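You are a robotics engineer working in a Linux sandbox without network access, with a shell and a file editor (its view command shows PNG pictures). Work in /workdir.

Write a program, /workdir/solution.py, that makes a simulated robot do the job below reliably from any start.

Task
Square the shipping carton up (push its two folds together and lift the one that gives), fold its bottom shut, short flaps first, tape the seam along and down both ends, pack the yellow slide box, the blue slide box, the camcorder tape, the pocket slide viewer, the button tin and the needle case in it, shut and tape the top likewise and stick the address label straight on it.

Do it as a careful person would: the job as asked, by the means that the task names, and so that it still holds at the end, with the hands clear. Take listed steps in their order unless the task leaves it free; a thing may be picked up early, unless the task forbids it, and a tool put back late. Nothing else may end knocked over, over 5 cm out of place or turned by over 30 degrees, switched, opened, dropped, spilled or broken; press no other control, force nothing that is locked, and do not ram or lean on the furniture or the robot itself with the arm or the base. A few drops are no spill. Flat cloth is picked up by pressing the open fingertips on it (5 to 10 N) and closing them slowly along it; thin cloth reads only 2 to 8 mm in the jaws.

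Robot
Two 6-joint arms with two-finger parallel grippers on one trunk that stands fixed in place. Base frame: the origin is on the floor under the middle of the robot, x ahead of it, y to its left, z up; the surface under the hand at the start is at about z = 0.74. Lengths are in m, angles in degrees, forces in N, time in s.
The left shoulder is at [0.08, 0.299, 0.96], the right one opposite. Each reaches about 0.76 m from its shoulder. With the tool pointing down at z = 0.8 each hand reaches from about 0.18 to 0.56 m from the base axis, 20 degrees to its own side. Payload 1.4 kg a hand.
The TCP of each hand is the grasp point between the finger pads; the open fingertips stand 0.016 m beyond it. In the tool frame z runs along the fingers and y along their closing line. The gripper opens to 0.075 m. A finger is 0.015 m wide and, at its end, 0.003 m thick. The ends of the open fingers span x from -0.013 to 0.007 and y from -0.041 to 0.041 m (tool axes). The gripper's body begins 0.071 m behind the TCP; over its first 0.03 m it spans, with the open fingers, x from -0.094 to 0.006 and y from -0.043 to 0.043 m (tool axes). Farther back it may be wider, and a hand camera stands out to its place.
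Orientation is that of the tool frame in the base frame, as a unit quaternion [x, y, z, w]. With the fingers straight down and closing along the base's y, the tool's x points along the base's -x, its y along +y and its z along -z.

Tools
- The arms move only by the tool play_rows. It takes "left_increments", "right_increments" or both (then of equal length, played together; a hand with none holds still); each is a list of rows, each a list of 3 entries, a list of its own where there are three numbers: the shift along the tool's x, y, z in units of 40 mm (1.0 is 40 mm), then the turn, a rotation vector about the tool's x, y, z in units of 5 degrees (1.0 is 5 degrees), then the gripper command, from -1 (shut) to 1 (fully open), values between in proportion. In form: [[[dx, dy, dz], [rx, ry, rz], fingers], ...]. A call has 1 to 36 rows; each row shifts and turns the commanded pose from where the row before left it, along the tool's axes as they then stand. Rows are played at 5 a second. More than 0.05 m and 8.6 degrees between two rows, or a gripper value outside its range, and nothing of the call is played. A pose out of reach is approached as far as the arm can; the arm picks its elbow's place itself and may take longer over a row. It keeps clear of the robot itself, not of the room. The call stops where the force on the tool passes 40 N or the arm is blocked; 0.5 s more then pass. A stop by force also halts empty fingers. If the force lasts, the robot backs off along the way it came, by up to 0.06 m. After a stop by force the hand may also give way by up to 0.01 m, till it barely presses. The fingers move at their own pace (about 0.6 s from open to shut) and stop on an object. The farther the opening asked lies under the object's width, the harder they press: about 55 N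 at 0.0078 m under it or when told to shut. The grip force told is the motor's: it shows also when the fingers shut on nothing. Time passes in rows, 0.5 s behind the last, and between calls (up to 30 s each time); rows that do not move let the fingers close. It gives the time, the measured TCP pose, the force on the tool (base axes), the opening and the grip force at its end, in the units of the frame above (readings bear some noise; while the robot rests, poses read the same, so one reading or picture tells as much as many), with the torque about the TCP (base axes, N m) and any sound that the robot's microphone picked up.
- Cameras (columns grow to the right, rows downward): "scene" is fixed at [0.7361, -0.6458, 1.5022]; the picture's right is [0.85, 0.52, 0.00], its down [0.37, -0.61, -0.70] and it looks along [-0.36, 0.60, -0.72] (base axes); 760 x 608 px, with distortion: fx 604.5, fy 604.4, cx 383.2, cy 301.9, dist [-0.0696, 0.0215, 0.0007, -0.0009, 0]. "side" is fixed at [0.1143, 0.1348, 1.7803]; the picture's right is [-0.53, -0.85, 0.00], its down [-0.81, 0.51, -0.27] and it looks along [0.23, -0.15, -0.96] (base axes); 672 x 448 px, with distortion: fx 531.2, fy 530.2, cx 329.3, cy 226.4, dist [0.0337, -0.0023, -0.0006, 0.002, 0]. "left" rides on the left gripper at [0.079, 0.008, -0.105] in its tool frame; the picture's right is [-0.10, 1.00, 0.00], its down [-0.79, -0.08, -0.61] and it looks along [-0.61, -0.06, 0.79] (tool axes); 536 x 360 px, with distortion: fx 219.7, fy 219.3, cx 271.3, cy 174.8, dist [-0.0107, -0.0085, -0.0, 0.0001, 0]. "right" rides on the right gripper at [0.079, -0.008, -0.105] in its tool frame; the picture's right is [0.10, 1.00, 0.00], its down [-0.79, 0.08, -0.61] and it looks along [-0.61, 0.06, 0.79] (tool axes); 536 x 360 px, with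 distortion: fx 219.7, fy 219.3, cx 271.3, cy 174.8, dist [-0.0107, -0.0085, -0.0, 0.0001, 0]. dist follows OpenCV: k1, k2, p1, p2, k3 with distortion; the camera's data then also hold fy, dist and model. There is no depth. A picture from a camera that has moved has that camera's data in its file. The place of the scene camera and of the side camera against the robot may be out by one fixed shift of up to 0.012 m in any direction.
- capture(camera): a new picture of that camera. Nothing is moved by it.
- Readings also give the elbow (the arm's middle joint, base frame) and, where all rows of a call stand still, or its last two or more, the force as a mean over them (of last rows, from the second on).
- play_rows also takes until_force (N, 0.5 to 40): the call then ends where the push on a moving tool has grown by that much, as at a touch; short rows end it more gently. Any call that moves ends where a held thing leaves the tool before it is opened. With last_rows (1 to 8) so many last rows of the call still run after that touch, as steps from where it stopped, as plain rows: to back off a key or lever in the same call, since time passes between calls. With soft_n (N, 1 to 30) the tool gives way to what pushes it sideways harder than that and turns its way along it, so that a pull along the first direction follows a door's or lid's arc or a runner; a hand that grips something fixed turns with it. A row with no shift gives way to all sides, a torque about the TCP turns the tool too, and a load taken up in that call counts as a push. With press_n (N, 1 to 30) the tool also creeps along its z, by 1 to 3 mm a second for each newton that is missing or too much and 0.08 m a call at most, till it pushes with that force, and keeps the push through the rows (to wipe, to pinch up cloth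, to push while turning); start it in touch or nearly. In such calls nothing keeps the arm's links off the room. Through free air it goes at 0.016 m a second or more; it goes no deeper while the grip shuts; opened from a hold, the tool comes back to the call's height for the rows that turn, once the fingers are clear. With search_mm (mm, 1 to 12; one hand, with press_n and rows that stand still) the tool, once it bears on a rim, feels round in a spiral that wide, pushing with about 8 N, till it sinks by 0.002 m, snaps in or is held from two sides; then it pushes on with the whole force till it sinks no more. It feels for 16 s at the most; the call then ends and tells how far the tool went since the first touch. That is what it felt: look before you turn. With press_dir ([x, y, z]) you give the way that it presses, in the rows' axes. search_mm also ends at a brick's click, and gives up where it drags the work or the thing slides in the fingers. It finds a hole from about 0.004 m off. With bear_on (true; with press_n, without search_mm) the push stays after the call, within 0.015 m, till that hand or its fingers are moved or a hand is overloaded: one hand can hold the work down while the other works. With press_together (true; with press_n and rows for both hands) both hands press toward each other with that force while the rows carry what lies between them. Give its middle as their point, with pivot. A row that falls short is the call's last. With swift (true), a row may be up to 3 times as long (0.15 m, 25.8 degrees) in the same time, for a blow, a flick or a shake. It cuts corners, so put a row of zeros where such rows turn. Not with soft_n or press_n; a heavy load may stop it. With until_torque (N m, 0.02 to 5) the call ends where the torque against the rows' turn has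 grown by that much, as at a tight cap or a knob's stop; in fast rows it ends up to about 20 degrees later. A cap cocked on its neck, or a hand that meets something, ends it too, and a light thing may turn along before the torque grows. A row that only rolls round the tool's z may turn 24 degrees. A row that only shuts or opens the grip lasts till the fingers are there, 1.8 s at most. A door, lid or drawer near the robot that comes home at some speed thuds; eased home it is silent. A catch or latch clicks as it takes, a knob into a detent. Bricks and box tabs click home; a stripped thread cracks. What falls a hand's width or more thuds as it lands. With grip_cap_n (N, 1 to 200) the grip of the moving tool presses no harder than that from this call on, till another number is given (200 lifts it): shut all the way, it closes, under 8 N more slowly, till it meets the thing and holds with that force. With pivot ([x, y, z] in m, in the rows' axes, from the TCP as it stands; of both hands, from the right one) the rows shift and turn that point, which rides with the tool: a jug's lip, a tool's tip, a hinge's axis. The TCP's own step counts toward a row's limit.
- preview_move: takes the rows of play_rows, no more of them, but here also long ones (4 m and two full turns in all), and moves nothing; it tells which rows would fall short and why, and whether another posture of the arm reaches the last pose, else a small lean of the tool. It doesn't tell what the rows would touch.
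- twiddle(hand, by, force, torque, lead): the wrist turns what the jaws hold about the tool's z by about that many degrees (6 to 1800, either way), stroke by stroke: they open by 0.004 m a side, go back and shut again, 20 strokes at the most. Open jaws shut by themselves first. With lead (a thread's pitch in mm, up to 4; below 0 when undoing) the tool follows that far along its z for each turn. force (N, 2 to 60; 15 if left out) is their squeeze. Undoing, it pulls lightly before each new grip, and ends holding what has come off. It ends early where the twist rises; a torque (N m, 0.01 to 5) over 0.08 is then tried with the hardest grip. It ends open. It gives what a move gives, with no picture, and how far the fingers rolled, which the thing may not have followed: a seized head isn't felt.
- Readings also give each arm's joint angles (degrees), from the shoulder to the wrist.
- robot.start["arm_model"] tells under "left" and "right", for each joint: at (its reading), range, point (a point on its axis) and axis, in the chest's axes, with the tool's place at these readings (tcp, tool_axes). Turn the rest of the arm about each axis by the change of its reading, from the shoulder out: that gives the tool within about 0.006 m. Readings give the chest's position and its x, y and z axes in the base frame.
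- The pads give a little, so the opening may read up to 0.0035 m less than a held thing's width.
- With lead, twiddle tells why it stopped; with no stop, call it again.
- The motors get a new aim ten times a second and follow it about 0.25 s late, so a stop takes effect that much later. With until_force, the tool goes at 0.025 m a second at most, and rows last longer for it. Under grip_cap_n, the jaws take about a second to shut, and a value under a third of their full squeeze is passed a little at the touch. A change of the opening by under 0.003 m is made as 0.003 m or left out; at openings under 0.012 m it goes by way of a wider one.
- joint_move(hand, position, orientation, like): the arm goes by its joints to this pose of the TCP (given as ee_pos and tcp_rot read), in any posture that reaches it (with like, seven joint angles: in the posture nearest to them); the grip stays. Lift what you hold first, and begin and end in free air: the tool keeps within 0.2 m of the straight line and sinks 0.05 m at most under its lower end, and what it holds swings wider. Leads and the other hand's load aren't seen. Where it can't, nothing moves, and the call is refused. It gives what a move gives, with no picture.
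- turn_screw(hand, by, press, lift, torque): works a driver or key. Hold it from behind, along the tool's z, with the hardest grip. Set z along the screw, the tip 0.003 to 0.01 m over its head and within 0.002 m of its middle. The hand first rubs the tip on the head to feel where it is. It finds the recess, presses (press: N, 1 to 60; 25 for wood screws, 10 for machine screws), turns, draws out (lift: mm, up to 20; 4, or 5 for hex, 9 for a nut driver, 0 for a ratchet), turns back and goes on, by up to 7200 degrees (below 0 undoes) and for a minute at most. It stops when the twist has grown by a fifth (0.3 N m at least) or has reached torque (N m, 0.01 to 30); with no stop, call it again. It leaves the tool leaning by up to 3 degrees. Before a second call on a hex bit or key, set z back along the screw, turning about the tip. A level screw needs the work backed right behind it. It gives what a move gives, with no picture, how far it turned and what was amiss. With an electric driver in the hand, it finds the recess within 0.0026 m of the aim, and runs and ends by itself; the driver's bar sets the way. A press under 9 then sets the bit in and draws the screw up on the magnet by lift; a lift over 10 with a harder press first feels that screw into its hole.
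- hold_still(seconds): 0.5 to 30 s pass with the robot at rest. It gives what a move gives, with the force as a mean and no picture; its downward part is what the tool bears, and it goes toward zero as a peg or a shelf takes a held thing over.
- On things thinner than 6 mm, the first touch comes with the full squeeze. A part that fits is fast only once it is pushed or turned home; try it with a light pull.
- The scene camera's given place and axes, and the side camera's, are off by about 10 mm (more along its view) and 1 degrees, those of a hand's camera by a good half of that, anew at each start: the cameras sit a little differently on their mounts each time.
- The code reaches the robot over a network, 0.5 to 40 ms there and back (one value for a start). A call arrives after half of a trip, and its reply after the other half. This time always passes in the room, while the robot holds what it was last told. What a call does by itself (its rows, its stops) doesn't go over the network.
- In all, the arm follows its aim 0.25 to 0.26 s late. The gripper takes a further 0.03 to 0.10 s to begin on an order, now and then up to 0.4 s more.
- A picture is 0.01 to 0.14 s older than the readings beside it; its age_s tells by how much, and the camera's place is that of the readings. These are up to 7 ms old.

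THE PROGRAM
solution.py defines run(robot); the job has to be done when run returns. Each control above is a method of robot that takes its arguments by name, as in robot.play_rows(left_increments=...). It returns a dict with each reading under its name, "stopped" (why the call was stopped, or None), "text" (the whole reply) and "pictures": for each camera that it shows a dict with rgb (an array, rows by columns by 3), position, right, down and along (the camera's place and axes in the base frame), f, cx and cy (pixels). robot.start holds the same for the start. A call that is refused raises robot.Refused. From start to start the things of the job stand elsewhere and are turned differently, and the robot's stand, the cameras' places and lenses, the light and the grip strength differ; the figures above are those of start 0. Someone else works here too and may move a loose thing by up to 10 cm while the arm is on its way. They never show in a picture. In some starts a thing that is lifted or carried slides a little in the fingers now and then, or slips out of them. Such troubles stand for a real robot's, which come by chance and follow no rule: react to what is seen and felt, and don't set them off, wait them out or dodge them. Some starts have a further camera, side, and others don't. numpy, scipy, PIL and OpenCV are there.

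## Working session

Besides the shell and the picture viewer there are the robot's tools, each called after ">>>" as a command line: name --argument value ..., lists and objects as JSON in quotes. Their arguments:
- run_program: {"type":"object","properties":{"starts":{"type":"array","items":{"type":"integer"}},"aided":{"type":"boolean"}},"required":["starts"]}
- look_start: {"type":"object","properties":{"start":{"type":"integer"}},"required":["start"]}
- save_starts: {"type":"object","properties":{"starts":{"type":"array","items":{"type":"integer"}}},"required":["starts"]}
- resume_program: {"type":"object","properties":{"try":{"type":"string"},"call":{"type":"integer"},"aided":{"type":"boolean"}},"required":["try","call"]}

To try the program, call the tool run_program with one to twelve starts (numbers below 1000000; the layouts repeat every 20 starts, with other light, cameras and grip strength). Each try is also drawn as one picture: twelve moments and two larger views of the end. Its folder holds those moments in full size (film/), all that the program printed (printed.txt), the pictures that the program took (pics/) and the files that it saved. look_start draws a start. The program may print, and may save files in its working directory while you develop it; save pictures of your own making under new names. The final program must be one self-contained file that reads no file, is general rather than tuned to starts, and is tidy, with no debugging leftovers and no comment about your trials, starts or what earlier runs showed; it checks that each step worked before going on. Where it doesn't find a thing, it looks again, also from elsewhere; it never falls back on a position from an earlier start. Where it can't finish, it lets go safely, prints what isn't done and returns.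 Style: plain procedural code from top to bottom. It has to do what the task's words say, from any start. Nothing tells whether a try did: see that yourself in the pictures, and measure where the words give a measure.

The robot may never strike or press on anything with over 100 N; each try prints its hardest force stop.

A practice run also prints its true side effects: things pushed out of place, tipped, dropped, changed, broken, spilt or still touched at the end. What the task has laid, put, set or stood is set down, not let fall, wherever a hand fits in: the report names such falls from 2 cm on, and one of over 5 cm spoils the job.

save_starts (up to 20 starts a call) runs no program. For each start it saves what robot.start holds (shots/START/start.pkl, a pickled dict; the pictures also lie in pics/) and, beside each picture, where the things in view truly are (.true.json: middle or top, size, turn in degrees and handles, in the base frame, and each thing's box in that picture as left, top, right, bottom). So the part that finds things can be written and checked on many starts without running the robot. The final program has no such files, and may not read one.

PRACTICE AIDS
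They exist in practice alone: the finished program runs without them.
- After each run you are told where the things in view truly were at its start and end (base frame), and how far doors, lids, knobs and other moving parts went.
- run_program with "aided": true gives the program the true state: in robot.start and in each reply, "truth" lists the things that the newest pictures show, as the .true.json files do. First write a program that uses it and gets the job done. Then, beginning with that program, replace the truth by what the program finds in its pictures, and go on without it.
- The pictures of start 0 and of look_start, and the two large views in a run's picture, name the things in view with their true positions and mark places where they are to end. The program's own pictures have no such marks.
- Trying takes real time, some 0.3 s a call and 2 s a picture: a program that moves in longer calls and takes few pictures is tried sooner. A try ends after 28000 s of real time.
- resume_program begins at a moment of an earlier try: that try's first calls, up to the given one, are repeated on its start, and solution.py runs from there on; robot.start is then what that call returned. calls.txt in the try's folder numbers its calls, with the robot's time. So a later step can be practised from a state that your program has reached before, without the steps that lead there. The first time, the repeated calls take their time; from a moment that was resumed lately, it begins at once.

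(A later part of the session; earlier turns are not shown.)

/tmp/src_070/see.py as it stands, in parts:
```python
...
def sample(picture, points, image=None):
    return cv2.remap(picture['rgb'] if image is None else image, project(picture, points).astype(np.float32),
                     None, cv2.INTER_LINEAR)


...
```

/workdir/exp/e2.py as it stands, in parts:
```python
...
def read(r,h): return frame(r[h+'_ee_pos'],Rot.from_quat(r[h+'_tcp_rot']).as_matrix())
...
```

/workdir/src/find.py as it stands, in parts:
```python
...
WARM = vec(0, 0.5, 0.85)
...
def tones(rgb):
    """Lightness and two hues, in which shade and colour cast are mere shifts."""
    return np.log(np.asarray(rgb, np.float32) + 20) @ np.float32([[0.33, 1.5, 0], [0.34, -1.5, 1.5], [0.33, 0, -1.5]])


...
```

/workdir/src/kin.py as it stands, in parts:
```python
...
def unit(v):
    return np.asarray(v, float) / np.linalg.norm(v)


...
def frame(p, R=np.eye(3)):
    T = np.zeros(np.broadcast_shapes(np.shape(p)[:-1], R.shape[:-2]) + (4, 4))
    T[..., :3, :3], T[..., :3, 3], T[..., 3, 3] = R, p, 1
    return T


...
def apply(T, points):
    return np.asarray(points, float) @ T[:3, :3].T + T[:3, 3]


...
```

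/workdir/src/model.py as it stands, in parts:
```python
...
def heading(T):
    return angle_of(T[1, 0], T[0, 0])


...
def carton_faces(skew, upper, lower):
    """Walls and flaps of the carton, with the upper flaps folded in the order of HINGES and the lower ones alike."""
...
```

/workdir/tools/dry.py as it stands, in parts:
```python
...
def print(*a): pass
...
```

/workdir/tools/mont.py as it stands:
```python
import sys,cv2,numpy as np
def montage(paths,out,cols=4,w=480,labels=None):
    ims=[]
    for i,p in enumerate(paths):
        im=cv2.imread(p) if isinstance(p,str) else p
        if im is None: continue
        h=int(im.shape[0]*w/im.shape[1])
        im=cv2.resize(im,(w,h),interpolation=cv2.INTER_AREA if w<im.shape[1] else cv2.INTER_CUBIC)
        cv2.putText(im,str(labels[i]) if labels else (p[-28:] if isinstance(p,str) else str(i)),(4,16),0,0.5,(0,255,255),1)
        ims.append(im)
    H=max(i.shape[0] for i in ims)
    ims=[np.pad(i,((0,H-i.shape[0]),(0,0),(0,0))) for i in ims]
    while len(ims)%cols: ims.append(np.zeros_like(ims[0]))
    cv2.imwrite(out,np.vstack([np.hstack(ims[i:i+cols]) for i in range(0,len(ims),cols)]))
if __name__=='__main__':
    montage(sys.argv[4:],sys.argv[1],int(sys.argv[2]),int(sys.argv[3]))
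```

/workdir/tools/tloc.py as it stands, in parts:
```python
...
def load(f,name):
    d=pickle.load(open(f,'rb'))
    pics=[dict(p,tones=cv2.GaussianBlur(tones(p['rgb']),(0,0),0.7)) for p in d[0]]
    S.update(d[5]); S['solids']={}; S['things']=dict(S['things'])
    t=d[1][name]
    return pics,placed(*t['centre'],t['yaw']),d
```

```bash
cd /workdir && cat src/find.py; cat tools/lg.sh
```

```text
# ---------------------------------------------------------------- fitting shapes to pictures

WARM = vec(0, 0.5, 0.85)


def clear_of(picture, spheres):
    """Mask of the pixels that the balls leave free."""
    rows, columns = picture['rgb'].shape[:2]
    pixels = np.stack(np.meshgrid(np.arange(2, columns, 4), np.arange(2, rows, 4)), -1)
    rays = bearings(picture, pixels) @ picture['T'][:3, :3].T
    free = np.ones(len(rays), bool)
    for middles, radii in spheres:
        to = middles - picture['T'][:3, 3]
        beyond = (to * to).sum(1) - radii ** 2
        free &= (rays @ to[beyond > 0].T < np.sqrt(beyond[beyond > 0])).all(1)
    free = cv2.erode(free.reshape(pixels.shape[:2]).astype(np.uint8), np.ones((3, 3), np.uint8))
    return cv2.resize(free, (columns, rows), interpolation=cv2.INTER_NEAREST)


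def tones(rgb):
    """Lightness and two hues, in which shade and colour cast are mere shifts."""
    return np.log(np.asarray(rgb, np.float32) + 20) @ np.float32([[0.33, 1.5, 0], [0.34, -1.5, 1.5], [0.33, 0, -1.5]])


def prepared(picture):
    """The picture with its tones and with the mask of what the arms leave free."""
    picture = dict(picture, T=camera_place(picture, S['offset'], S['mount']))
    arms = [balls(h, picture['joints'][h] + S['offset'][h], picture['gaps'][h]) for h in HANDS]
    return dict(picture, tones=cv2.GaussianBlur(tones(picture['rgb']), (0, 0), 0.7), clear=clear_of(picture, arms))


def views(*hands):
    return [prepared(look(camera)) for camera in ('scene', *hands)]


def hidden(faces, eye, points):
    behind, rays = np.zeros(len(points), bool), points - eye
    for face in faces:
        sides = np.roll(face, -1, 0) - face
        normal = unit(np.cross(sides[0], sides[1]))
        share = (face[0] - eye) @ normal / (rays @ normal + 1e-12)
        inward = np.cross(normal, sides) / np.linalg.norm(sides, axis=1, keepdims=True)
        within = (eye + share[:, None] * rays) @ inward.T - (face * inward).sum(1)
        behind |= (within > 0).all(1) & (share > 0) & ((1 - share) * np.linalg.norm(rays, axis=1) > 0.004)
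    return behind


def ticks(faces):
    """Matrices that make of the faces' corners the two ends of short pieces of their sides."""
    sizes = [len(face) for face in faces]
    corners, first = np.vstack(faces), np.eye(sum(sizes))
    second = first[np.concatenate([np.roll(np.arange(end - n, end), -1) for n, end in zip(sizes, np.cumsum(sizes))])]
    lines = [np.linspace(a, b, int(np.linalg.norm((b - a) @ corners) / 0.018) + 2) for a, b in zip(first, second)]
    return np.vstack([line[:-1] for line in lines]), np.vstack([line[1:] for line in lines])


def edges_beside(picture, a, b, reach):
    """How well the picture shows an edge at 61 steps across each piece from a to b, and the steps in pixels."""
    u, v = project(picture, a), project(picture, b)
    scale = picture['f'] / apply(inverse(picture['T']), a)[:, 2:]
    step = (v - u)[:, ::-1] * [1, -1] / np.linalg.norm(v - u, axis=1, keepdims=True) * scale * reach / 30
    pixels = np.linspace(u, v, 8, axis=1)[:, 1:-1, None] + np.arange(-32, 33)[:, None] * step[:, None, None]
    across = cv2.remap(picture['tones'], pixels.reshape(-1, 65, 2).astype(np.float32), None, cv2.INTER_CUBIC,
                       borderMode=cv2.BORDER_REPLICATE).reshape(-1, 6, 65, 3).mean(1)
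    slope = np.linalg.norm(across[:, 2:] - across[:, :-2], axis=2) / (2 * scale * reach / 30)
    crest = (slope[:, 1:-1] > slope[:, 2:]) & (slope[:, 1:-1] >= slope[:, :-2])
    return crest * (slope ** 2 / (slope ** 2 + 0.04 ** 2))[:, 1:-1], step


def fit(shape, spread, pictures, reaches=(0.03, 0.012, 0.006), guess=0):
    """The changes, of about the given spread, by which the shape's faces lie best on the pictures' edges."""
    spread, x, chance = np.array(spread, float), np.zeros(len(spread)), np.random.default_rng(0)
    first, second = ticks(shape(guess + x))
    for reach in reaches:
        faces = shape(guess + x * spread)
        a, b = first @ np.vstack(faces), second @ np.vstack(faces)
        middles = (a + b) / 2
        moved = (first + second) / 2 @ [np.vstack(shape(guess + (x + 0.01 * e) * spread)) for e in np.eye(len(x))]
        tables, slopes, weights = [], [], []
        for p in pictures:
            seen = np.all([sample(p, end[None], p['clear'])[0] for end in (a, b)], 0)
            seen &= ~hidden(faces, p['T'][:3, 3], middles) & (np.linalg.norm(project(p, a) - project(p, b), axis=1) > 2)
            if seen.any():
                table, step = edges_beside(p, a[seen], b[seen], reach)
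                shifts = project(p, moved[:, seen]) - project(p, middles[seen])
                tables.append(table)
                slopes.append(100 * (shifts * step).sum(2) / (step * step).sum(1))
                weights.append(np.minimum(1, 0.25 / np.linalg.norm(middles[seen] - p['T'][:3, 3], axis=1)))
        if not tables:
            return guess + x * spread, 0.0
        table, slopes, weights = np.vstack(tables), np.hstack(slopes), np.concatenate(weights)
        near = np.exp(-0.5 * ((np.arange(-40, 41)[:, None] - np.arange(-30, 31)) / (2 + 0.018 / reach)) ** 2)
        table = (table[:, None] * near).max(2) * weights[:, None] / (weights.sum() + 3)
        best = x[None]
        for size in np.geomspace(1.3, 0.08, 12) * reach / reaches[0]:
            steps = chance.normal(0, size, (500, len(x))) * (chance.random((500, len(x))) < 0.5)
            tried = np.vstack([best, best[chance.integers(len(best), size=500)] + steps])
            support = table[np.arange(len(table)), np.clip((tried - x) @ slopes + 40.5, 0, 80).astype(int)].sum(1)
            order = np.argsort(0.002 * (tried ** 2).sum(1) - support)[:25]
            best = tried[order]
        x = best[0]
    return guess + x * spread, support[order[0]]


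def card_in(picture):
    """Where the scene picture shows card (1) or wood (-1), at a quarter of its size; card is the pinker."""
    off = cv2.resize(picture['tones'], None, fx=0.25, fy=0.25, interpolation=cv2.INTER_AREA) - S['wood']['scene']
    pink, brown = off @ (0.01, 1, -0.6), abs(off @ WARM) < 0.22
    pink -= np.percentile(pink[brown], 35)
    card = np.where(brown & (pink < 0.11), np.clip((pink - 0.019) / 0.012, -1, 1), -0.15 * (off @ WARM < 0))
    return card * cv2.resize(picture['clear'], card.shape[::-1], interpolation=cv2.INTER_NEAREST)


def outline(scenes, T, faces, reach=0.14):
    """The nudge of the frame by which its faces cover most card, and the share of card before and after."""
    card, best = np.clip(sum(card_in(p) for p in scenes), -1, 1), np.zeros(4)

    def enclosed(by):
        hull = cv2.convexHull(project(scenes[0], apply(nudged(T, by), np.vstack(faces))).astype(np.int32) - 1)
        return card[cv2.fillConvexPoly(np.zeros(card.shape, np.uint8), hull, 1, shift=2) > 0]

    for step, far, yaws in ((0.035, reach, (-25, 0, 25)), (0.012, 0.024, (-10, 0, 10)), (0.004, 0.008, (-4, 0, 4))):
        shifts = grid(-far - 0.001, far, -far - 0.001, far, 0, step).reshape(-1, 3)
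        best = max((best + [*shift, yaw] for shift in shifts for yaw in yaws), key=lambda by: enclosed(by).sum())
    return best, *(enclosed(by).sum() / (enclosed(best).size + 1) for by in (0 * best, best))


def nudged(T, by):
    """The frame shifted by three lengths and turned about the vertical."""
    return frame(T[:3, 3] + by[:3], turn(Z, by[3]) @ T[:3, :3])


def rigid(faces, T):
    return lambda by: [apply(nudged(T, by), face) for face in faces]


def spot(name, pictures, area):
    """The places in the area where the thing's colours fit best, as seen from above, and how well."""
    faces, colours = zip(*LOOKS[name])
    plan = grid(*area, LEVELS[name] + faces[0][0, 2], 0.003)
    seen, total = 0, 1e-9
    for p in pictures:
        rays = p['T'][:3, 3] - plan
        weight = sample(p, plan, p['clear']) * (rays[..., 2] ** 4 * p['f'] / np.linalg.norm(rays, axis=2) ** 5) ** 2
        seen, total = seen + weight[..., None] * (sample(p, plan, p['tones']) - S['wood'][p['name']]), total + weight
    seen = (seen / total[..., None]).astype(np.float32)
    others = [solid for other, solid in S['solids'].items() if other != name]
    vacant = room((grid(*area, BOARD + 0.008, 0.003)[..., None, :], np.zeros(1)), others) > min(0.018, BULK[name][1][1] / 2)
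    half, found = int(np.linalg.norm(np.vstack(faces)[:, :2], axis=1).max() / 0.003) + 5, []
    for yaw in range(-180, 180, 10):
        paint = np.full((8 * half + 4, 8 * half + 4, 3), WOOD, np.uint8)
        for face, colour in zip(faces, colours):
            cv2.fillConvexPoly(paint, (4 * half + 2 - (face @ turn(Z, yaw).T)[:, 1::-1] / 0.00075).astype(np.int32), colour)
        pattern = tones(cv2.resize(paint, None, fx=0.25, fy=0.25, interpolation=cv2.INTER_AREA)) - tones(WOOD)
        cover = cv2.dilate((abs(pattern).max(2) > 0.01).astype(np.float32), np.ones((7, 7)))
        alike = sum(cv2.filter2D(seen[..., k], -1, pattern[..., k]) for k in range(3))
        found.append(2 * vacant * alike / (cv2.filter2D((seen * seen).sum(2), -1, cover) + (pattern * pattern).sum()))
    found = np.array(found) * (found == maximum_filter(found, (3, 9, 9), mode='wrap'))
    best = np.unravel_index(np.argsort(-found, None)[:150], found.shape)
    return [(placed(*plan[i, j, :2], LEVELS[name], 10 * k - 180), found[k, i, j]) for k, i, j in zip(*best)]


# ---------------------------------------------------------------- finding the things

BENCH = (0.1, 0.66, -0.82, 0.72)


def set_thing(name, T):
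    S['things'][name] = T
    S['solids'][name] = T @ BULK[name][0], BULK[name][1]


def locate(name, pictures, area=BENCH, sure=1.2):
    """Note where the pictures show the thing, and tell whether they do."""
    best, place, last = 0, None, S['things'].get(name, np.eye(4))
    for T, score in spot(name, pictures, area):
        by, support = fit(rigid([face for face, _ in LOOKS[name]], T), (0.004, 0.004, 0.002, 6), pictures, (0.012, 0.006))
        worth = score + support + 0.12 * (name in GOODS and distance(T, last)[0] < 0.025)
        if worth > best:
            best, place = worth, nudged(T, by)
            told = score, support  #D
        if score < max(0.45, best - 0.85):
            break
    saw(name, pictures, place, *told)  #D
    if best > sure:
        set_thing(name, place)
    return best > sure


def find(name, hand):
    """Look for the thing round its last place; failing that, all over the bench and from elsewhere."""
    x, y = S['things'][name][:2, 3]
    return locate(name, views(hand), (x - 0.22, x + 0.22, y - 0.22, y + 0.22)) or locate(name, look_round(hand))


def look_round(hand, spots=((0.25, 0.3, 0), (0.4, 0.24, 4))):
    """Pictures from above the hand's side of the bench."""
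    pictures = []
    for x, y, lean in spots:
        travel(hand, frame([x, S['middle'] - 0.08 * (hand == 'right') + y * SIDE[hand], 0.99], aim(0, lean)))
        pictures.append(look(hand))
    travel(hand, PARK[hand])
    return [prepared(p) for p in pictures + [look('scene')]]


def find_all(pictures):
    """Find the things, beginning with the survey's pictures, and give the flat carton's frame."""
    pictures, wood = [prepared(p) for p in pictures if p['name'] != 'side'], grid(0.17, 0.55, -0.45, 0.35, BOARD, 0.01)
    S['wood'] = {name: np.median(np.vstack([sample(p, wood, p['tones'])[sample(p, wood, p['clear']) > 0]
                                            for p in pictures if p['name'] == name]), 0) for name in ('scene', *HANDS)}
    scenes = pictures[-1:]
    for aside in (frame([0.24, -0.5, 1.02], aim(-45, 15)), frame([0.38, 0, 1.1], aim(45, 35)), PARK['right'], None):
        by, _, share = outline(scenes, frame(0.3 * X), flat_faces(), 0.315)
        if share > 0.7 or aside is None:
            break
        travel('right', aside)
        scenes.append(prepared(look('scene')))
    require(share > 0.3, 'the flat carton is nowhere to be seen')
    by, support = fit(rigid(flat_faces(), np.eye(4)), (0.01, 0.01, 0.004, 3), pictures, guess=by + [0.3, 0, 0, 0])
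    saw('flat', pictures[-1:], placed(*by), share, support)  #D
    S['middle'] = by[1]
    S['solids']['wall'] = frame([0.3, by[1] + 0.65, 1]), (1, 0.1, 1)
    closer = {hand: [p for p in pictures if p['name'] == hand] + look_round(hand) for hand in HANDS}
    for name in LOOKS:
        hand = 'left' if name in GOODS else 'right'
        require(locate(name, closer[hand]) or locate(name, look_round(hand, ((0.3, 0.1, 10), (0.33, 0.36, 5)))),
                f'the {name} is nowhere to be seen')
    M = levelling()
    shift_frame(M)
    for name, T in S['things'].items():
        set_thing(name, placed(*apply(M, T[:3, 3]), heading(T)))
    return placed(*apply(M, [*by[:2], BOARD])[:2], 0, by[3])


def levelling():
    """The small move that brings the things, as seen, to the heights that they have on a level bench."""
    pivot = vec(0.35, S['middle'], BOARD)
    x, y, z = np.array([T[:3, 3] - [*pivot[:2], LEVELS[name]] for name, T in S['things'].items()]).T
    c = least_squares(lambda c: np.r_[(c[0] + c[1] * x + c[2] * y - z) / 0.001, c[1:] / 0.02], np.zeros(3), loss='soft_l1').x
    print('level', c[0], np.degrees(c[1:]), (z - c[0] - c[1] * x - c[2] * y) * 1000)  #D
    return frame(pivot, turn([-c[2], c[1], 0], np.degrees(1))) @ frame(-pivot - c[0] * Z)


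def moved(pictures, T, faces):
    """Roughly how far the carton is from where it should be, if its outline clearly says so."""
    by, before, after = outline(pictures[:1], T, faces)
    if after > max(0.35, before + 0.2): print('    MOVED', by, before, after)  #D
    return by * (after > max(0.35, before + 0.2))


def find_flat(flat):
    """The frame of the carton that lies flat or a little open; its skew is noted."""
    pictures = views(*HANDS)

    def shape(by):
        lift = np.sin(np.radians(abs(by[4]))) * Z + (1 - np.cos(np.radians(by[4]))) * Y
        return [apply(nudged(flat, by), face + np.outer(np.minimum(LONG - face[:, 1], 2 * WIDE), lift))
                for face in flat_faces()]

    far = moved(pictures, flat, flat_faces())
    by, support = max((fit(shape, (0.012, 0.012, 0.002, 3, 5), pictures, guess=np.r_[far, a]) for a in (1, 16)),
                      key=lambda found: found[1])
    S['skew'] = abs(by[4]) - 88
    seen_flat(pictures, shape(by), by, support)  #D
    return nudged(flat, by[:4] * [1, 1, 0, 1])


def set_carton(C, reach=HIGH + FLAP):
    S['carton'] = C
    S['solids']['carton'] = (C @ frame([0, 0, (reach - HIGH - FLAP) / 2]), (LONG, WIDE, (reach + HIGH + FLAP) / 2))


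def find_carton(folds, *hands, doubt=4, pictures=None):
    """Note the carton's place and skew, and give its flaps' folds; those that are expected are passed in."""
    C, pictures, upper = S['carton'], pictures or views(*hands), vec(*[folds.get(name, 0) for name in HINGES])
    spread = [0.015, 0.015, 0.002, 7, 0.3 if S['turned'] else doubt, *np.where((upper > 5) & (upper < 85), 10, 3)]

    def shape(by):
        return [apply(nudged(C, by), face) for face in carton_faces(S['skew'] + by[4], upper + by[5:], 90 * S['turned'])]

    by, support = fit(shape, spread, pictures)
    far = moved(pictures, C, carton_faces(S['skew'], upper, 90 * S['turned']))
    if far.any():
        by, support = max((by, support), fit(shape, spread, pictures, guess=np.r_[far, np.zeros(5)]), key=lambda found: found[1])
    S['skew'] += by[4]
    set_carton(nudged(C, by[:4] * [1, 1, 0, 1]), HIGH + FLAP * np.cos(np.radians(upper.min())))
    seen_carton(pictures, C, by, upper, support)  #D
    require(support > 0.25, 'the carton is not as it should be')
    return dict(zip(HINGES, upper + by[5:]))


def find_gun_in_hand():
    """The hand's hold on the gun, which may have slid and swung between the pads."""
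    del S['carried']['right']
    H, faces = pose('right'), [face for face, _ in LOOKS['tape gun']]

    def slid(by):
        return frame(by[:3], turn([0, by[3], by[4]], 1)) @ inverse(S['gun hold'])

    pictures = [prepared(look('right'))]
    by, support = fit(lambda by: [apply(H @ slid(by), face) for face in faces], (0.005, 0.001, 0.004, 4, 1), pictures)
    seen_gun(pictures, H @ slid(by), by, support)  #D
    return inverse(slid(by))


def tint(picture, along, end):
    """How much warmer the seam is than the card beside it, so far along it and down an end that lies so far out."""
    down = max(abs(along) - end, 0)
    points = apply(S['carton'], [(np.clip(along, -end, end), y, 0.05 - down) for y in (-0.011, 0.011, -0.048, 0.048)])
    normal = S['carton'][:3, :3] @ (np.sign(along) * X if down else Z)
    hue = sample(picture, points[None], picture['tones'])[0] @ WARM
    seen = unit(picture['T'][:3, 3] - points[0]) @ normal > 0.2 and sample(picture, points[None], picture['clear']).all()
    return seen * (hue[:2].min() - hue[2:].max())


def taped(pictures):
    """Whether the pictures show tape all along the seam and down both ends."""
    tints = [max(tint(p, along, end) for p in pictures for end in (0.107, 0.112, 0.117))
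             for along in (-0.148, -0.127, *np.linspace(-0.1, 0.1, 11), 0.127, 0.148)]
    keep('tape', pictures, [apply(S['carton'], f) for f in carton_faces(S['skew'], [90] * 4, 90 * S['turned'])]); print(NSNAP[0] - 1, 'TAPE', (100 * np.array(tints)).round().astype(int))  #D
    return min(tints) > 0.1
# lg.sh run from to [grep -v pattern]
awk "/CHECK $2 /,/CHECK $3 /" runs/$1/log.txt | grep -v -E "^sweep|^ +~|^    [a-zA-Z_]+[\(\[ ].*[\(=]|Traceback|^$|left the tool|${4:-ZZZ}" | sed 's/  */ /g; s/\[ /[/g; s/\. / /g; s/\.\]/]/g; s/File "solution.py", //; s/ [a-z]*f=-\?1\b//g; s/ [br]w=[0-9]*//g; s/\b0\.\([0-9]\)/.\1/g' | cut -c1-200 | awk '/^ (l |roll|TXT)/{printf " |%s",$0; next}{printf "\n%s",$0}' | sed 's/TXT [0-9]* heard://g; s/ roll \[[^]]*\]/ /g'; echo
```

```bash
cd /workdir && for s in 2000 2716 2308 2101 2205 2410 2614 1819 3002 2512 2817 2918; do echo == $s; grep -n "TAPE\|Not done\|SLIPPED" runs/074_start$s/printed.txt | cut -c1-220; done
```

```text
== 2000
1:Stopped: the left arm cannot reach a pose on its way (joints [-79.  76. -76.  55.  66.  19.]). Not done: turn the carton over, pack the goods, fold the top shut, tape the top, stick the label on, put the tape gun back.
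== 2716
1:Stopped: the right arm cannot reach a pose on its way (joints [ -9.  68. -76.  30.  73.  -5.]). Not done: tape the bottom, turn the carton over, pack the goods, fold the top shut, tape the top, stick the label on, put 
== 2308
1:Not done: some of the seam still looks bare after three strips of tape.
2:Stopped: the left arm cannot reach a pose on its way (joints [-59.  64. -76.  81.   4.  -1.]). Not done: pack the goods, fold the top shut, tape the top, stick the label on, put the tape gun back.
== 2101
== 2205
== 2410
== 2614
== 1819
== 3002
1:Stopped: the right arm cannot reach a pose on its way (joints [ 10.  52. -34.  98. -22. -80.]). Not done: stick the label on, put the tape gun back.
== 2512
1:Stopped: the left arm cannot reach a pose on its way (joints [ 11.  42.  -6.  59.  -7. 126.]). Not done: pack the goods, fold the top shut, tape the top, stick the label on, put the tape gun back.
== 2817
1:Stopped: the left arm cannot reach a pose on its way (joints [-17.  49. -76.  96.  -5.  16.]). Not done: pack the goods, fold the top shut, tape the top, stick the label on, put the tape gun back.
== 2918
1:Stopped: the left arm cannot reach a pose on its way (joints [  -9.   46.  -14.   64.    6. -128.]). Not done: pack the goods, fold the top shut, tape the top, stick the label on, put the tape gun back.
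```

```bash
cd /workdir && for s in 2000 2716 2308 2101 2205 2410 2614 1819 3002 2512 2817 2918; do echo == $s; grep "TAPE\|Not done\|SLIPPED" runs/074_start$s/log.txt | sed 's/  */ /g' | cut -c1-120; done; cat src/dbg.py | head -100; cat tools/sv.py
```

```text
== 2000
80 TAPE [67 64 64 64 59 54 52 56 57 56 56 56 59 17 24]
== 2716
72 TAPE [69 67 64 62 58 56 54 57 44 44 46 44 48 5 7]
83 TAPE [76 75 62 58 59 49 42 36 33 32 32 33 33 0 0]
== 2308
56 TAPE [51 49 66 63 61 55 49 45 44 46 44 43 45 10 7]
67 TAPE [54 51 66 63 60 54 48 46 46 45 45 45 46 12 7]
78 TAPE [59 57 65 61 54 50 47 48 45 47 45 44 45 11 6]
== 2101
57 TAPE [66 64 53 67 66 62 57 50 46 45 45 45 47 55 52]
137 TAPE [61 60 66 63 60 57 53 47 42 38 49 48 47 59 62]
 SLIPPED right
== 2205
65 TAPE [64 67 67 67 62 54 54 45 41 42 44 44 46 51 45]
142 TAPE [62 60 67 58 55 53 45 42 56 54 54 52 49 59 56]
== 2410
72 TAPE [69 65 67 64 61 57 52 46 44 40 45 47 48 36 34]
154 TAPE [59 60 64 60 57 53 51 53 54 37 51 50 47 55 54]
== 2614
56 TAPE [67 62 68 64 67 62 58 53 41 44 44 44 47 19 16]
137 TAPE [61 60 61 63 58 55 49 48 46 48 49 47 47 56 52]
== 1819
72 TAPE [59 59 62 56 53 50 47 43 43 47 44 44 47 24 26]
150 TAPE [53 60 69 67 61 57 51 46 40 35 50 47 48 50 53]
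== 3002
65 TAPE [69 65 68 66 61 56 51 43 42 45 46 47 46 41 37]
145 TAPE [64 63 66 60 55 50 43 40 36 49 48 48 47 31 53]
== 2512
64 TAPE [66 66 68 65 61 57 50 45 43 42 46 46 47 29 26]
== 2817
56 TAPE [65 64 65 64 62 61 51 46 42 44 43 44 45 18 21]
 SLIPPED left
== 2918
57 TAPE [61 61 35 57 55 48 56 56 52 50 54 41 44 20 29]

import pickle,base64,zlib,time
np.set_printoptions(precision=3,suppress=True,linewidth=200)
say=print; T0=time.time()
def print(*a):
    with open('log.txt','a') as f: say(*a,file=f)
class Counter:
    def __init__(s,robot,n): s.r=robot; s.n=n; s.start=robot.start; s.Refused=robot.Refused; s.truth={}
    def __getattr__(s,k):
        def f(**a):
            if s.n>1900 or time.time()-T0>4200: raise SystemExit('budget')
            out=getattr(s.r,k)(**a); s.n+=1
            if out.get('stopped'): print('  STOP',s.n,out['stopped'][:200])
            for line in out['text'].split('\n'):
                if any(w in line for w in ('sound','short','heard','note')): print('  TXT',s.n,line[:200])
            if k=='capture':
                for t in out.get('truth',[]): s.truth[t['name']]=t
            return out
        return f
def check(name):
    S['base']=BASE; S['nsnap']=NSNAP[0]
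    pickle.dump(({k:v for k,v in S.items() if k!='robot'},S['robot'].n),open(f'ck_{name}.pkl','wb'))
    print('CHECK',name,S['robot'].n,'t',S['reply']['t'],'wall',round(time.time()-T0))
NSNAP=[0]
def snap(name,cams=('scene','side'),say=True):
    S['robot'].truth={}; out=[]
    for c in cams:
        out.append(look(c))
    T=S['robot'].truth
    pickle.dump((out,T,{h:pose(h) for h in HANDS},{k:v for k,v in S['reply'].items() if k not in('pictures','truth')}),open(f'snap_{NSNAP[0]:03d}_{name}.pkl','wb'))
    if say:
        c=T.get('shipping carton',{})
        print(NSNAP[0],name,c.get('centre'),c.get('yaw'),c.get('tilt'),angles(T))
    S['robot'].truth={}
    NSNAP[0]+=1
    return T
def tell(*hands):
    for h in hands:
        P=pose(h); G=S['goal'][h]
        print('   ',h,P[:3,3],'err',((P[:3,3]-G[:3,3])*1000).round(1),rotvec(P[:3,:3]@G[:3,:3].T).round(1),'F',S['reply'][h+'_ft_force'],'w',width(h))
NAMES={}
def start(robot,todo):
    names='cal tube stood folded taped upright packed folded2 taped2 label home'.split(); NAMES.update(zip([t for t,_ in todo],names))
    st=start_state(robot); return todo[names.index(st)+1 if st else 0:names.index(LAST or 'home')+1]
def failed(e):
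    import traceback; print('FAILED',e,[f.name for f in traceback.extract_tb(e.__traceback__)][1:]); note('failed','scene','left','right')
def start_state(robot):
    if STATE is None:
        begin(Counter(robot,0)); S['truth0']={t['name']:t for t in robot.start.get('truth',[])}
        return None
    st,n,STAGE=min(pickle.loads(zlib.decompress(base64.b64decode(STATE))),key=lambda s:abs(s[0]['reply']['t']-robot.start['t'])/1000+sum(abs(np.subtract(s[0]['reply'][k],robot.start[k])).sum() for k in('left_ee_pos','right_ee_pos')))
    BASE[:]=st.get('base',np.eye(4)); NSNAP[0]=st.get('nsnap',0)
    begin(robot); S.update(st); S['robot']=Counter(robot,n)
    S.setdefault('push',{h:np.zeros(3) for h in HANDS})
    S.setdefault('load',{h:(np.zeros(3),np.zeros(3)) for h in HANDS})
    return STAGE
def force(h,at=None):
    at=S['contact'][h] if at is None else at
    q=joints_for(h,reading(S['reply'],h)); T,P,A=chain(h,q+S['offset'][h])
    tau=np.radians(joints_for(h,S['command'][h])-q-give(h,q,*S['load'][h]))*STIFFNESS
    J=np.cross(A,apply(T,at)-P); w=1/(np.radians(FRICTION)*STIFFNESS)
    return np.linalg.lstsq(J*w[:,None],tau*w,rcond=None)[0].round(1)
def tf(*hands):
    print('     ',*[f"{h[0]} {apply(pose(h),S['contact'][h])} e{((apply(pose(h),S['contact'][h])-apply(S['goal'][h],S['contact'][h]))*1000).round().astype(int)} f{force(h)}" for h in hands])
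def part(T,n):
    t=T.get('shipping carton '+n); return None if t is None else np.array(t['centre'])
def parts(T):
    print('     ',' '.join(''.join(w[0] for w in n.split()[2:])+str(t['centre']) for n,t in T.items() if 'now' in t))
def model_parts(th,flap):
    c,s=np.cos(np.radians(th)),np.sin(np.radians(th)); out={}
    walls={'front':(vec(-.075*c,-.075*s,0),Y,.048),'back':(vec(.075*c,.075*s,0),-Y,.048),'right':(vec(.11,0,0),vec(-s,c,0),.044),'left':(vec(-.11,0,0),vec(s,-c,0),.044)}
    for n,(p,inw,h) in walls.items():
        out[n+' wall']=p
        for e,sg in(('bottom',1),('top',-1)):
            a=np.radians(flap.get(f'{n} {e} flap',0)); out[f'{n} {e} flap']=p+sg*Z*(h+.0375*np.cos(a))+inw*.0375*np.sin(a)
    return out
def true_carton(T,guess,th=90):
    obs={n[16:]:np.array(t['centre']) for n,t in T.items() if n.startswith('shipping carton ') and 'now' in t}
    if 'shipping carton' in T: obs['front wall']=np.array(T['shipping carton']['centre'])
    fl={n[16:]:t['now'] for n,t in T.items() if 'now' in t}
    th=fl.get('left wall',fl.get('right wall',180-fl.get('back wall',180-th))); M=model_parts(th,fl)
    def un(x): return frame(guess[:3,3]+x[:3],turn(x[3:],57.3)@guess[:3,:3])
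    r=least_squares(lambda x:np.r_[np.ravel([apply(un(x),M[n])-p for n,p in obs.items()]),x*1e-3],np.zeros(6)); C=un(r.x)
    ('    carton',C[:3,3],'x',C[:3,0],'z',C[:3,2],'head %.1f th %.0f res %.4f'%(np.degrees(np.arctan2(C[1,0],C[0,0])),th,abs(r.fun).max()))
    return C,th
def note(name,*cams):
    if cams: snap(name,cams)
    else: print(name)
    print('     ',*[f"{h[0]} {apply(pose(h),S['contact'][h])} e{((apply(pose(h),S['contact'][h])-apply(S['goal'][h],S['contact'][h]))*1000).round().astype(int)} f{force(h).round().astype(int)} w{width(h)*1000:.1f}" for h in HANDS])
def mark(name): check(name+'%d'%S['turned'])
def rolled(step):
    C=S['carton']; print('   roll',np.round(step,3),(apply(inverse(C)@pose('right'),S['contact']['right'])*1000).round(),(C[:3,:3].T@force('right')).round(1))
# sv.py run 'pat[:cam],...' cols width [cx cy cz r]: montage of snaps with the fitted faces
exec(open('/workdir/tools/lib.py').read())
r,pat=sys.argv[1:3]; cols=int(sys.argv[3]); w=int(sys.argv[4]); ims=[];labs=[]
for r in r.split(','):
  for q in pat.split(','):
    q,_,cams=q.partition(':')
    for f in sorted(glob.glob(f'{rd(r)}/snap_{q}*.pkl')):
        d=pickle.load(open(f,'rb'))
        for p in d[0]:
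            if cams and p['name'][0] not in cams: continue
            im=p['rgb'][...,::-1].copy()
            if len(d)>4 and len(sys.argv)<6: im=drawn(p,d[4],w)
            elif p['name'] in HANDS: im=cv2.resize(cv2.rotate(im,cv2.ROTATE_180)[:,28:508],(w,w*3//4),interpolation=cv2.INTER_CUBIC)
            else:
                v=np.array(sys.argv[5:9] or [0.37,-0.06,0.87,0.25],float); c=v[:3]; u=project(p,c); k=w/(2*v[3]*p['f']/np.linalg.norm(c-p['T'][:3,3]))
                im=cv2.warpAffine(im,np.array([[k,0,w/2-k*u[0]],[0,k,w*3/8-k*u[1]]]),(w,w*3//4),flags=cv2.INTER_CUBIC)
            ims.append((255*(im/255.)**0.8).astype(np.uint8)); labs.append(r[-2:]+' '+os.path.basename(f)[5:-4])
montage(ims,'/workdir/v/m.png',cols,w,labs)
```

```bash
cd /workdir && python3 tools/sv.py 074_start2716 '072:r,083:r' 2 640 0.44 -0.1 0.87 0.25 && cp v/m.png v/a.png && python3 tools/sv.py 074_start2308 '056:r,078:r' 2 640 0.44 -0.1 0.87 0.25 && cp v/m.png v/b.png && python3 -c "
import cv2,numpy as np
cv2.imwrite('v/m.png',np.vstack([cv2.imread('v/a.png'),cv2.imread('v/b.png')]))"; sh tools/lg.sh 074_start2716 taped0 ZZ 'roll' | cut -c1-330 | head -70
```

```text
CHECK taped0 424 t 506.9 wall 946
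70 tape gun [.252 -.375 .93 ] 66 [.84] vs truth [-11 -0 -0] 0 tilt 3
 slid [0 1 -0] [.6 0 ]
71 carton [.446 -.112 .873] -42.2 by [8 -3 -0] 6.0 th 88 [89 92 91 91] s0.48 vs truth [-12 -2 -0] -1.1 tilt 0 bbf=90 fbf=90 lbf=90 lw=87 rbf=90
72 TAPE [69 67 64 62 58 56 54 57 44 44 46 44 48 5 7]
73 carton [.447 -.11 .873] -41.4 by [1 2 1] .7 th 88 [90 91 89 91] s0.53 vs truth [-10 -1 -0] -.4 tilt 0 bbf=90 fbf=90 lbf=90 lw=87 rbf=90
74 seam [.406, -.168, .873] -41.0 90 bbf=90 fbf=90 lbf=90 lw=87 rbf=90 | l [.419 -.086 .918] e[-14 12 -4] f[2 -2 -25] w74.9 r [.437 -.358 .893] e[-2 0 3] f[0 0 -2] w74.9
75 tape gun [.253 -.378 .779] 66 [.78 .78] vs truth [-12 -1 1] 0 tilt 0
76 tape gun [.651 -.29 1.045] 150 [.86] vs truth [-9 -1 -1] 17 tilt 91
 slid [3 -0 6] [3.4 .6]
77 carton [.445 -.113 .873] -42.2 by [-2 -3 -5] -.8 th 89 [91 90 94 95] s0.53 vs truth [-12 -1 -0] -1.2 tilt 0 bbf=90 fbf=90 lbf=90 lw=87 rbf=90
CHECK gun0 470 t 570.7 wall 1059 |  rip |  rip |  rip |  rip |  rip
78 cells [.406, -.169, .873] -41.0 90 bbf=90 fbf=90 lbf=90 lw=87 rbf=90 | l [.42 -.087 .917] e[-14 11 -5] f[2 -2 -25] w74.9 r [.474 -.143 .936] e[-2 -1 1] f[0 2 -9] w21.8
79 edge [.406, -.169, .873] -41.0 90 bbf=90 fbf=90 lbf=90 lw=87 rbf=90 | l [.454 -.045 .923] e[1 3 0] f[0 0 -19] w0.0 r [.473 -.141 .936] e[-3 0 1] f[0 2 -9] w21.8 |  rip |  rip |  rip |  rip |  rip |  rip |  rip
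80 wall2 [.442, -.182, .873] -27.0 90 bbf=90 fbf=90 lbf=90 lw=87 rbf=90 | l [.458 -.048 .921] e[5 -1 -2] f[-1 1 -20] w0.0 r [.359 -.048 .88 ] e[5 -17 5] f[6 -3 -2] w21.8 |  snap
CHECK taped0 521 t 619.5 wall 1183
81 tape gun [.251 -.376 .931] 66 [.83] vs truth [-13 0 0] -1 tilt 3
 slid [0 0 -1] [-.1 .4]
82 carton [.464 -.125 .873] -25.3 by [17 -11 -2] 16.9 th 87 [92 91 94 94] s0.48 vs truth [-11 -2 -0] .3 tilt 0 bbf=90 fbf=90 lbf=90 lw=87 rbf=90
83 TAPE [76 75 62 58 59 49 42 36 33 32 32 33 33 0 0]
84 carton [.464 -.125 .873] -26.2 by [-0 -0 0] -.9 th 91 [91 91 88 88] s0.52 vs truth [-16 0 -0] -.6 tilt 0 bbf=90 fbf=90 lbf=90 lw=87 rbf=90
85 seam [.442, -.193, .873] -26.0 90 bbf=90 fbf=90 lbf=90 lw=87 rbf=90 | l [.433 -.11 .923] e[-14 7 1] f[2 -1 -26] w74.9 r [.448 -.344 .863] e[1 -1 3] f[0 0 -2] w74.9
86 tape gun [.253 -.378 .778] 67 [.79 .8 ] vs truth [-12 -1 0] 0 tilt 0
FAILED the right arm cannot reach a pose on its way (joints [-9 68 -76 30 73 -5]) ['tape_seam', 'persist', 'lay_tape', 'swing', 'move']
87 failed [.442, -.193, .873] -26.0 90 bbf=90 fbf=90 lbf=90 lw=87 rbf=90 | l [.434 -.11 .919] e[-13 8 -3] f[2 -1 -25] w74.9 r [.356 -.27 .932] e[1 -1 4] f[0 0 0] w21.8
```

View /workdir/v/m.png

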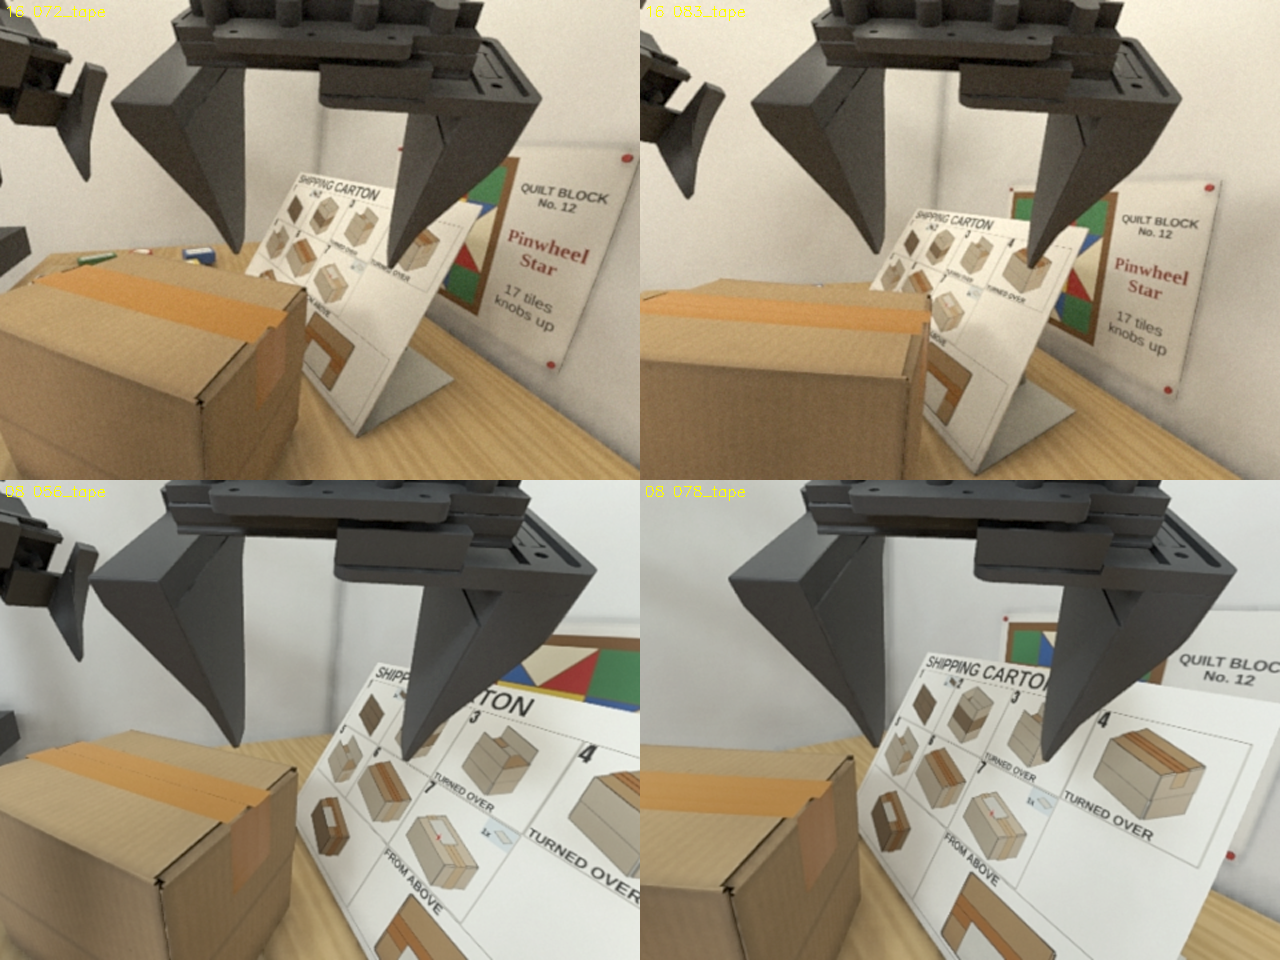

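```bash
cd /workdir && sh tools/lg.sh 074_start2000 gun0 ZZ | cut -c1-900 | head -40; cat tools/lib.py
```

```text
CHECK gun0 418 t 506.2 wall 895 |  [127 -1 -1] [-7 .5 -.9] |  rip |  [125 -2 5] [-7.6 .2 -1.8] |  [125 -2 20] [-7.6 .6 -1.7] |  [125 -0 32] [-7.7 .8 -2 ] |  rip |  [125 0 41] [-7.5 .3 -1.5] |  [125 1 53] [-2.8 .3 -2 ] |  [119 4 63] [-.2 -1.3 -1.4] |  [109 -2 70] [-.4 .1 -1.7] |  rip |  [100 0 66] [-.2 -.1 -1.8] |  [100 4 64] [.2 -.5 -9.8] |  [101 2 64] [-.4 .1 -10.1] |  rip |  [87 2 65] [-1.2 .6 -9.8] |  [65 -1 65] [-1.5 1 -10.1] |  rip |  [51 -0 65] [-1.5 .7 -9.6] |  [38 -1 65] [-1.5 1 -10 ]
75 cells [.393, -.143, .873] -46.0 90 bbf=90 fbf=90 lbf=90 lw=90 rbf=90 | l [.425 -.083 .925] e[-2 1 3] f[1 -1 -24] w74.1 r [.461 -.13 .938] e[-2 1 3] f[0 2 -10] w21.8
76 edge [.393, -.143, .873] -46.0 90 bbf=90 fbf=90 lbf=90 lw=90 rbf=90 | l [.447 -.031 .924] e[-3 4 1] f[0 -1 -21] w0.0 r [.459 -.129 .938] e[-4 2 3] f[0 2 -10] w21.8 |  rip |  [11 -2 66] [-.5 -.7 -9.4] |  [7 -1 67] [-.2 1 -10.7] |  rip |  [-6 -2 66] [-.4 .3 -9.8] |  rip |  [-28 -0 65] [-.5 -.7 -8.4] |  [-40 0 64] [-.9 -1.2 -8.2] |  rip |  [-54 -1 63] [-1.7 -2 -8 ] |  rip |  [-71 -0 63] [-1.9 -2 -7.7] |  [-88 -0 63] [-1.7 -1.6 -8.2] |  rip |  [-104 -0 63] [-1.9 -2.2 -7.6] |  [-108 0 64] [-1.4 -1.9 -2.7] |  [-124 0 58] [-.9 -2.1 -.3] |  [-135 1 53] [-.8 -2 .4] |  [-129 -2 40] [-.9 -1.9 1 ] |  rip |  [-129 -2 37] [3.4 .8 .3] |  [-122 -3 34] [6.2 -1 1.1] |  [-122 -3 34] [7.5 .9 -.5] |  [-122 -1 34] [8 2 -1.3] |  rip |  [-122 2 26] [7.9 1.7 -2 ] |  [-122 0 11] [7.3 1 -1.4] |  [-122 -0 2] [7.2 .7 -1.1]
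77 wall2 [.403, -.148, .873] -43.0 90 bbf=90 fbf=90 lbf=90 lw=90 rbf=90 | l [.45 -.033 .924] e[0 3 1] f[0 -1 -21] w0.0 r [.355 -.01 .875] e[1 -2 0] f[5 -5 -1] w21.8 |  [-121 1 -1] [7.1 .8 -1.6] |  snap |  [-120 -1 3] [6.6 .6 -1.7] |  [-124 2 5] [7.7 3.5 -4.2]
CHECK taped0 468 t 554.5 wall 1028
78 tape gun [.25 -.374 .931] 66 [.82] vs truth [-25 -8 1] -2 tilt 3
 slid [1 0 -1] [1.1 .1]
79 carton [.443 -.106 .873] -44.9 by [7 -5 -1] 3.5 th 90 [93 93 92 91] s0.42 vs truth [-12 -14 0] -1.9 tilt 0 bbf=90 fbf=90 lbf=90 lw=90 rbf=90
80 TAPE [67 64 64 64 59 54 52 56 57 56 56 56 59 17 24]
CHECK taped 489 t 589.3 wall 1082
81 pocket slide viewer [.298 .35 .765] 149 [.83 .71] vs truth [4 -8 -1] -2 tilt 0
82 button tin [.265 .206 .76 ] 60 [.68 .78]
83 yellow slide box [.439 .326 .764] 134 [.79 .82]
84 blue slide box [.544 .244 .764] -161 [.8 .78]
85 camcorder tape [.431 .201 .756] -102 [.85 .78]
86 needle case [.336 .266 .758] -3 [.79 .83]
87 carton [.445 -.108 .873] -45.7 by [1 -2 -1] -.8 th 91 [91 89 92 90] s0.52 vs truth [-12 -15 0] -2.7 tilt 0 fbf=90 lbf=90 lw=90 rbf=90
88 pinched [.405, -.15, .874] -42.0 90 fbf=90 lbf=90 lw=90 rbf=90 | l [.325 -.065 .872] e[-1 -4 11] f[4 -4 -1] w0.0 r [.486 -.229 .861] e[-2 -1 0] f[-4 4 0] w0.0
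89 hung [.412, -.09, .905] -40.0 179 fbf=90 lbf=90 lw=90 rbf=90 | l [.325 -.043 .983] e[0 -21 29] f[0 0 1] w0.0 r [.434 -.2 .949] e[-16 19 -5] f[-1 -1 2] w0.0
90 laid [.422, -.084, .904] -40.0 180 fbf=90 lbf=90 lw=90 rbf=90 | l [.366 .023 .897] e[-13 -27 21] f[-1 1 1] w0.0 r [.401 -.148 .91 ] e[1 33 34] f[1 0 -6] w0.0
 MOVED [.023 -.089 0 39 ] .046345874992633526 .5342680528615715
91 carton [.426 -.16 .826] -45.5 by [24 -95 3] 39.5 th 90 [0 -1 -2 3] s0.55 vs truth [-15 -12 -2] -2.2 tilt 0 fbf=90 rbf=90
FAILED the left arm cannot reach a pose on its way (joints [-79 76 -76 55 66 19]) ['stand_on_bottom', 'stand_up', 'travel', 'go', 'move']
92 failed [.441, -.147, .904] -43.0 180 bbf=90 fbf=90 lbf=90 lw=90 | l [.36 .107 .948] e[-9 -3 0] f[-3 4 4] w0.0 r [.278 -.296 1.057] e[2 4 2] f[-1 -1 3] w0.0
import sys,pickle,glob,os,json
sys.path.insert(0,'/workdir/tools')
from mont import montage
for _p in ['kin','arm','see','model','find','job','run']:
    if os.path.exists(f'/workdir/src/{_p}.py'): exec(compile(open(f'/workdir/src/{_p}.py').read(),_p+'.py','exec'))
np.set_printoptions(precision=3,suppress=True,linewidth=200)
def rd(r): return (glob.glob(f'/workdir/runs/{r}')+glob.glob(f'/workdir/runs/{r}*'))[0]
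def snaps(r,pat='*'): return [pickle.load(open(f,'rb')) for f in sorted(glob.glob(f'{rd(r)}/snap_{pat}.pkl'))]
def plan(p,x0,x1,y0,y1,z,step,tick=0.02,T=np.eye(4)):
    im=sample(p,apply(T,grid(x0,x1,y0,y1,z,step)))[...,::-1].copy()
    for x in np.arange(np.ceil(x0/tick)*tick,x1,tick):
        cv2.putText(im,'%d'%round(x*1000),(0,int((x1-x)/step)+4),0,0.4,(255,0,0),1)
        for y in np.arange(np.ceil(y0/tick)*tick,y1,tick):
            cv2.circle(im,(int(round((y1-y)/step)),int(round((x1-x)/step))),1,(255,255,0),-1)
    for y in np.arange(np.ceil(y0/tick)*tick,y1,tick): cv2.putText(im,'%d'%round(y*1000),(int((y1-y)/step)-12,10),0,0.4,(255,0,0),1)
    return im
def survey_of(r):
    st,n=pickle.load(open(rd(r)+'/ck_cal.pkl','rb')); S.update(st); S.setdefault('things',{})
    pics=pickle.load(open(rd(r)+'/survey.pkl','rb'))
    if isinstance(pics,tuple):
        pics=pics[0]; S['mount'].update(S['fixed'])
        for p in pics: p['joints']={h:p['q'] if h==p['name'] else joints_for(h,PARK[h]) for h in HANDS}; p['gaps']=dict.fromkeys(HANDS,0.075)
    return pics
def tri(obs):
    H=np.zeros((3,3)); g=np.zeros(3)
    for p,uv in obs:
        r=p['T'][:3,:3]@bearings(p,uv)[0]; A=np.eye(3)-np.outer(r,r); H+=A; g+=A@p['T'][:3,3]
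    return np.linalg.solve(H,g)
def cloud(pics):
    F=[features(p,S['free'].get(p['name'],np.full(p['rgb'].shape[:2],255,np.uint8))) for p in pics]; out=[]
    for i in range(len(pics)):
        for j in range(i):
            A,B=pics[i]['T'],pics[j]['T']; a,b=matches(F[i],F[j],A,B)
            if len(a)==0: continue
            ra,rb=a@A[:3,:3].T,b@B[:3,:3].T; d=B[:3,3]-A[:3,3]; c=(ra*rb).sum(1)
            s=(ra@d-c*(rb@d))/(1-c*c); t=(c*(ra@d)-rb@d)/(1-c*c); P=A[:3,3]+ra*s[:,None]; Q=B[:3,3]+rb*t[:,None]
            k=(c<0.96)&(np.linalg.norm(P-Q,axis=1)<0.002); out.append(np.c_[(P+Q)[k]/2,np.tile([i,j],(k.sum(),1))])
    return np.vstack(out)
def truth_of(i):
    T={}
    for f in glob.glob(f'/workdir/shots/{i}/pics/*.true.json'):
        d=json.load(open(f))
        for t in (d if isinstance(d,list) else d['things']): T[t['name']]=t
    return T
S.setdefault('carried',{})
def ready(p,P=None,w=None):
    p['tones']=tones(p['rgb'])
    if P is None: P={h:(p['T']@inverse(S['mount'][h]) if p['name']==h else PARK[h]) for h in HANDS}
    p['clear']=clear_of(p,[balls(h,joints_for(h,P[h]),0.075 if w is None else w[h+'_width']) for h in HANDS]); return p
def drawn(p,faces,w=520,zoom=True):
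    f,s=ticks(faces); V=np.vstack(faces); a,b=f@V,s@V; m=(a+b)/2
    seen=(sample(p,m[None],p['clear'])[0]>0)&~hidden(faces,p['T'][:3,3],m)
    u=project(p,m); H,W=p['rgb'].shape[:2]; ok=(u>0).all(1)&(u<[W,H]).all(1)
    lo,hi=(u[ok].min(0)-15,u[ok].max(0)+15) if ok.any() and zoom else (np.zeros(2),vec(W,H))
    k=min(w/(hi-lo)[0],w*.75/(hi-lo)[1])*(-1 if p['name'] in HANDS else 1); c=(lo+hi)/2
    im=cv2.warpAffine(p['rgb'][...,::-1],np.array([[k,0,w/2-k*c[0]],[0,k,w*3/8-k*c[1]]]),(w,w*3//4),flags=cv2.INTER_CUBIC)
    for q in u[seen]: cv2.circle(im,tuple(np.round((q-c)*k+[w/2,w*3/8]).astype(int).tolist()),1,(255,255,0),-1)
    return im
```

```bash
cd /workdir && cat > /tmp/tt.py <<'E'
exec(open('/workdir/tools/lib.py').read())
for f in sorted(glob.glob('runs/074*/snap_*_tape.pkl')):
    d=pickle.load(open(f,'rb')); pics=d[0]; faces=d[4]
    allp=np.vstack(faces)
    r=os.path.dirname(f); turned=int(os.path.basename(f)[5:8])>100
    loc=np.vstack(carton_faces(0,[90]*4,90*turned))
    # rigid fit
    a=loc-loc.mean(0); b=allp-allp.mean(0); U,_,Vt=np.linalg.svd(b.T@a); R=U@Vt; C=frame(allp.mean(0)-R@loc.mean(0),R)
    out=[]
    for p in pics:
        if p['name']!='right': continue
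        t=cv2.GaussianBlur(tones(p['rgb']),(0,0),0.7)
        for z in (0.035,0.014,-0.03):
            best=None
            for end in (0.107,0.112,0.117):
                pts=apply(C,[(end,y,z) for y in (-0.011,0.011,-0.048,0.048)])
                h=sample(p,pts[None],t)[0]
                v=(h[:2,1].min()-h[2:,1].max(), (h[:2]@WARM).min()-(h[2:]@WARM).max(), h[:2,2].mean()-h[2:,2].mean())
                best=v if best is None or v[0]>best[0] else best
            out.append(np.round(100*np.array(best)).astype(int))
        fc=unit(p['T'][:3,3]-apply(C,[0.112,0,0.03]))@C[:3,0]
    print(r[-4:],turned,*out,round(fc,2),round(heading(C)))
E
python3 /tmp/tt.py
```

```text
Traceback (most recent call last):
  File "/tmp/tt.py", line 8, in <module>
    a=loc-loc.mean(0); b=allp-allp.mean(0); U,_,Vt=np.linalg.svd(b.T@a); R=U@Vt; C=frame(allp.mean(0)-R@loc.mean(0),R)
                                                                 ~~~^~
ValueError: matmul: Input operand 1 has a mismatch in its core dimension 0, with gufunc signature (n?,k),(k,m?)->(n?,m?) (size 48 is different from 8)
```

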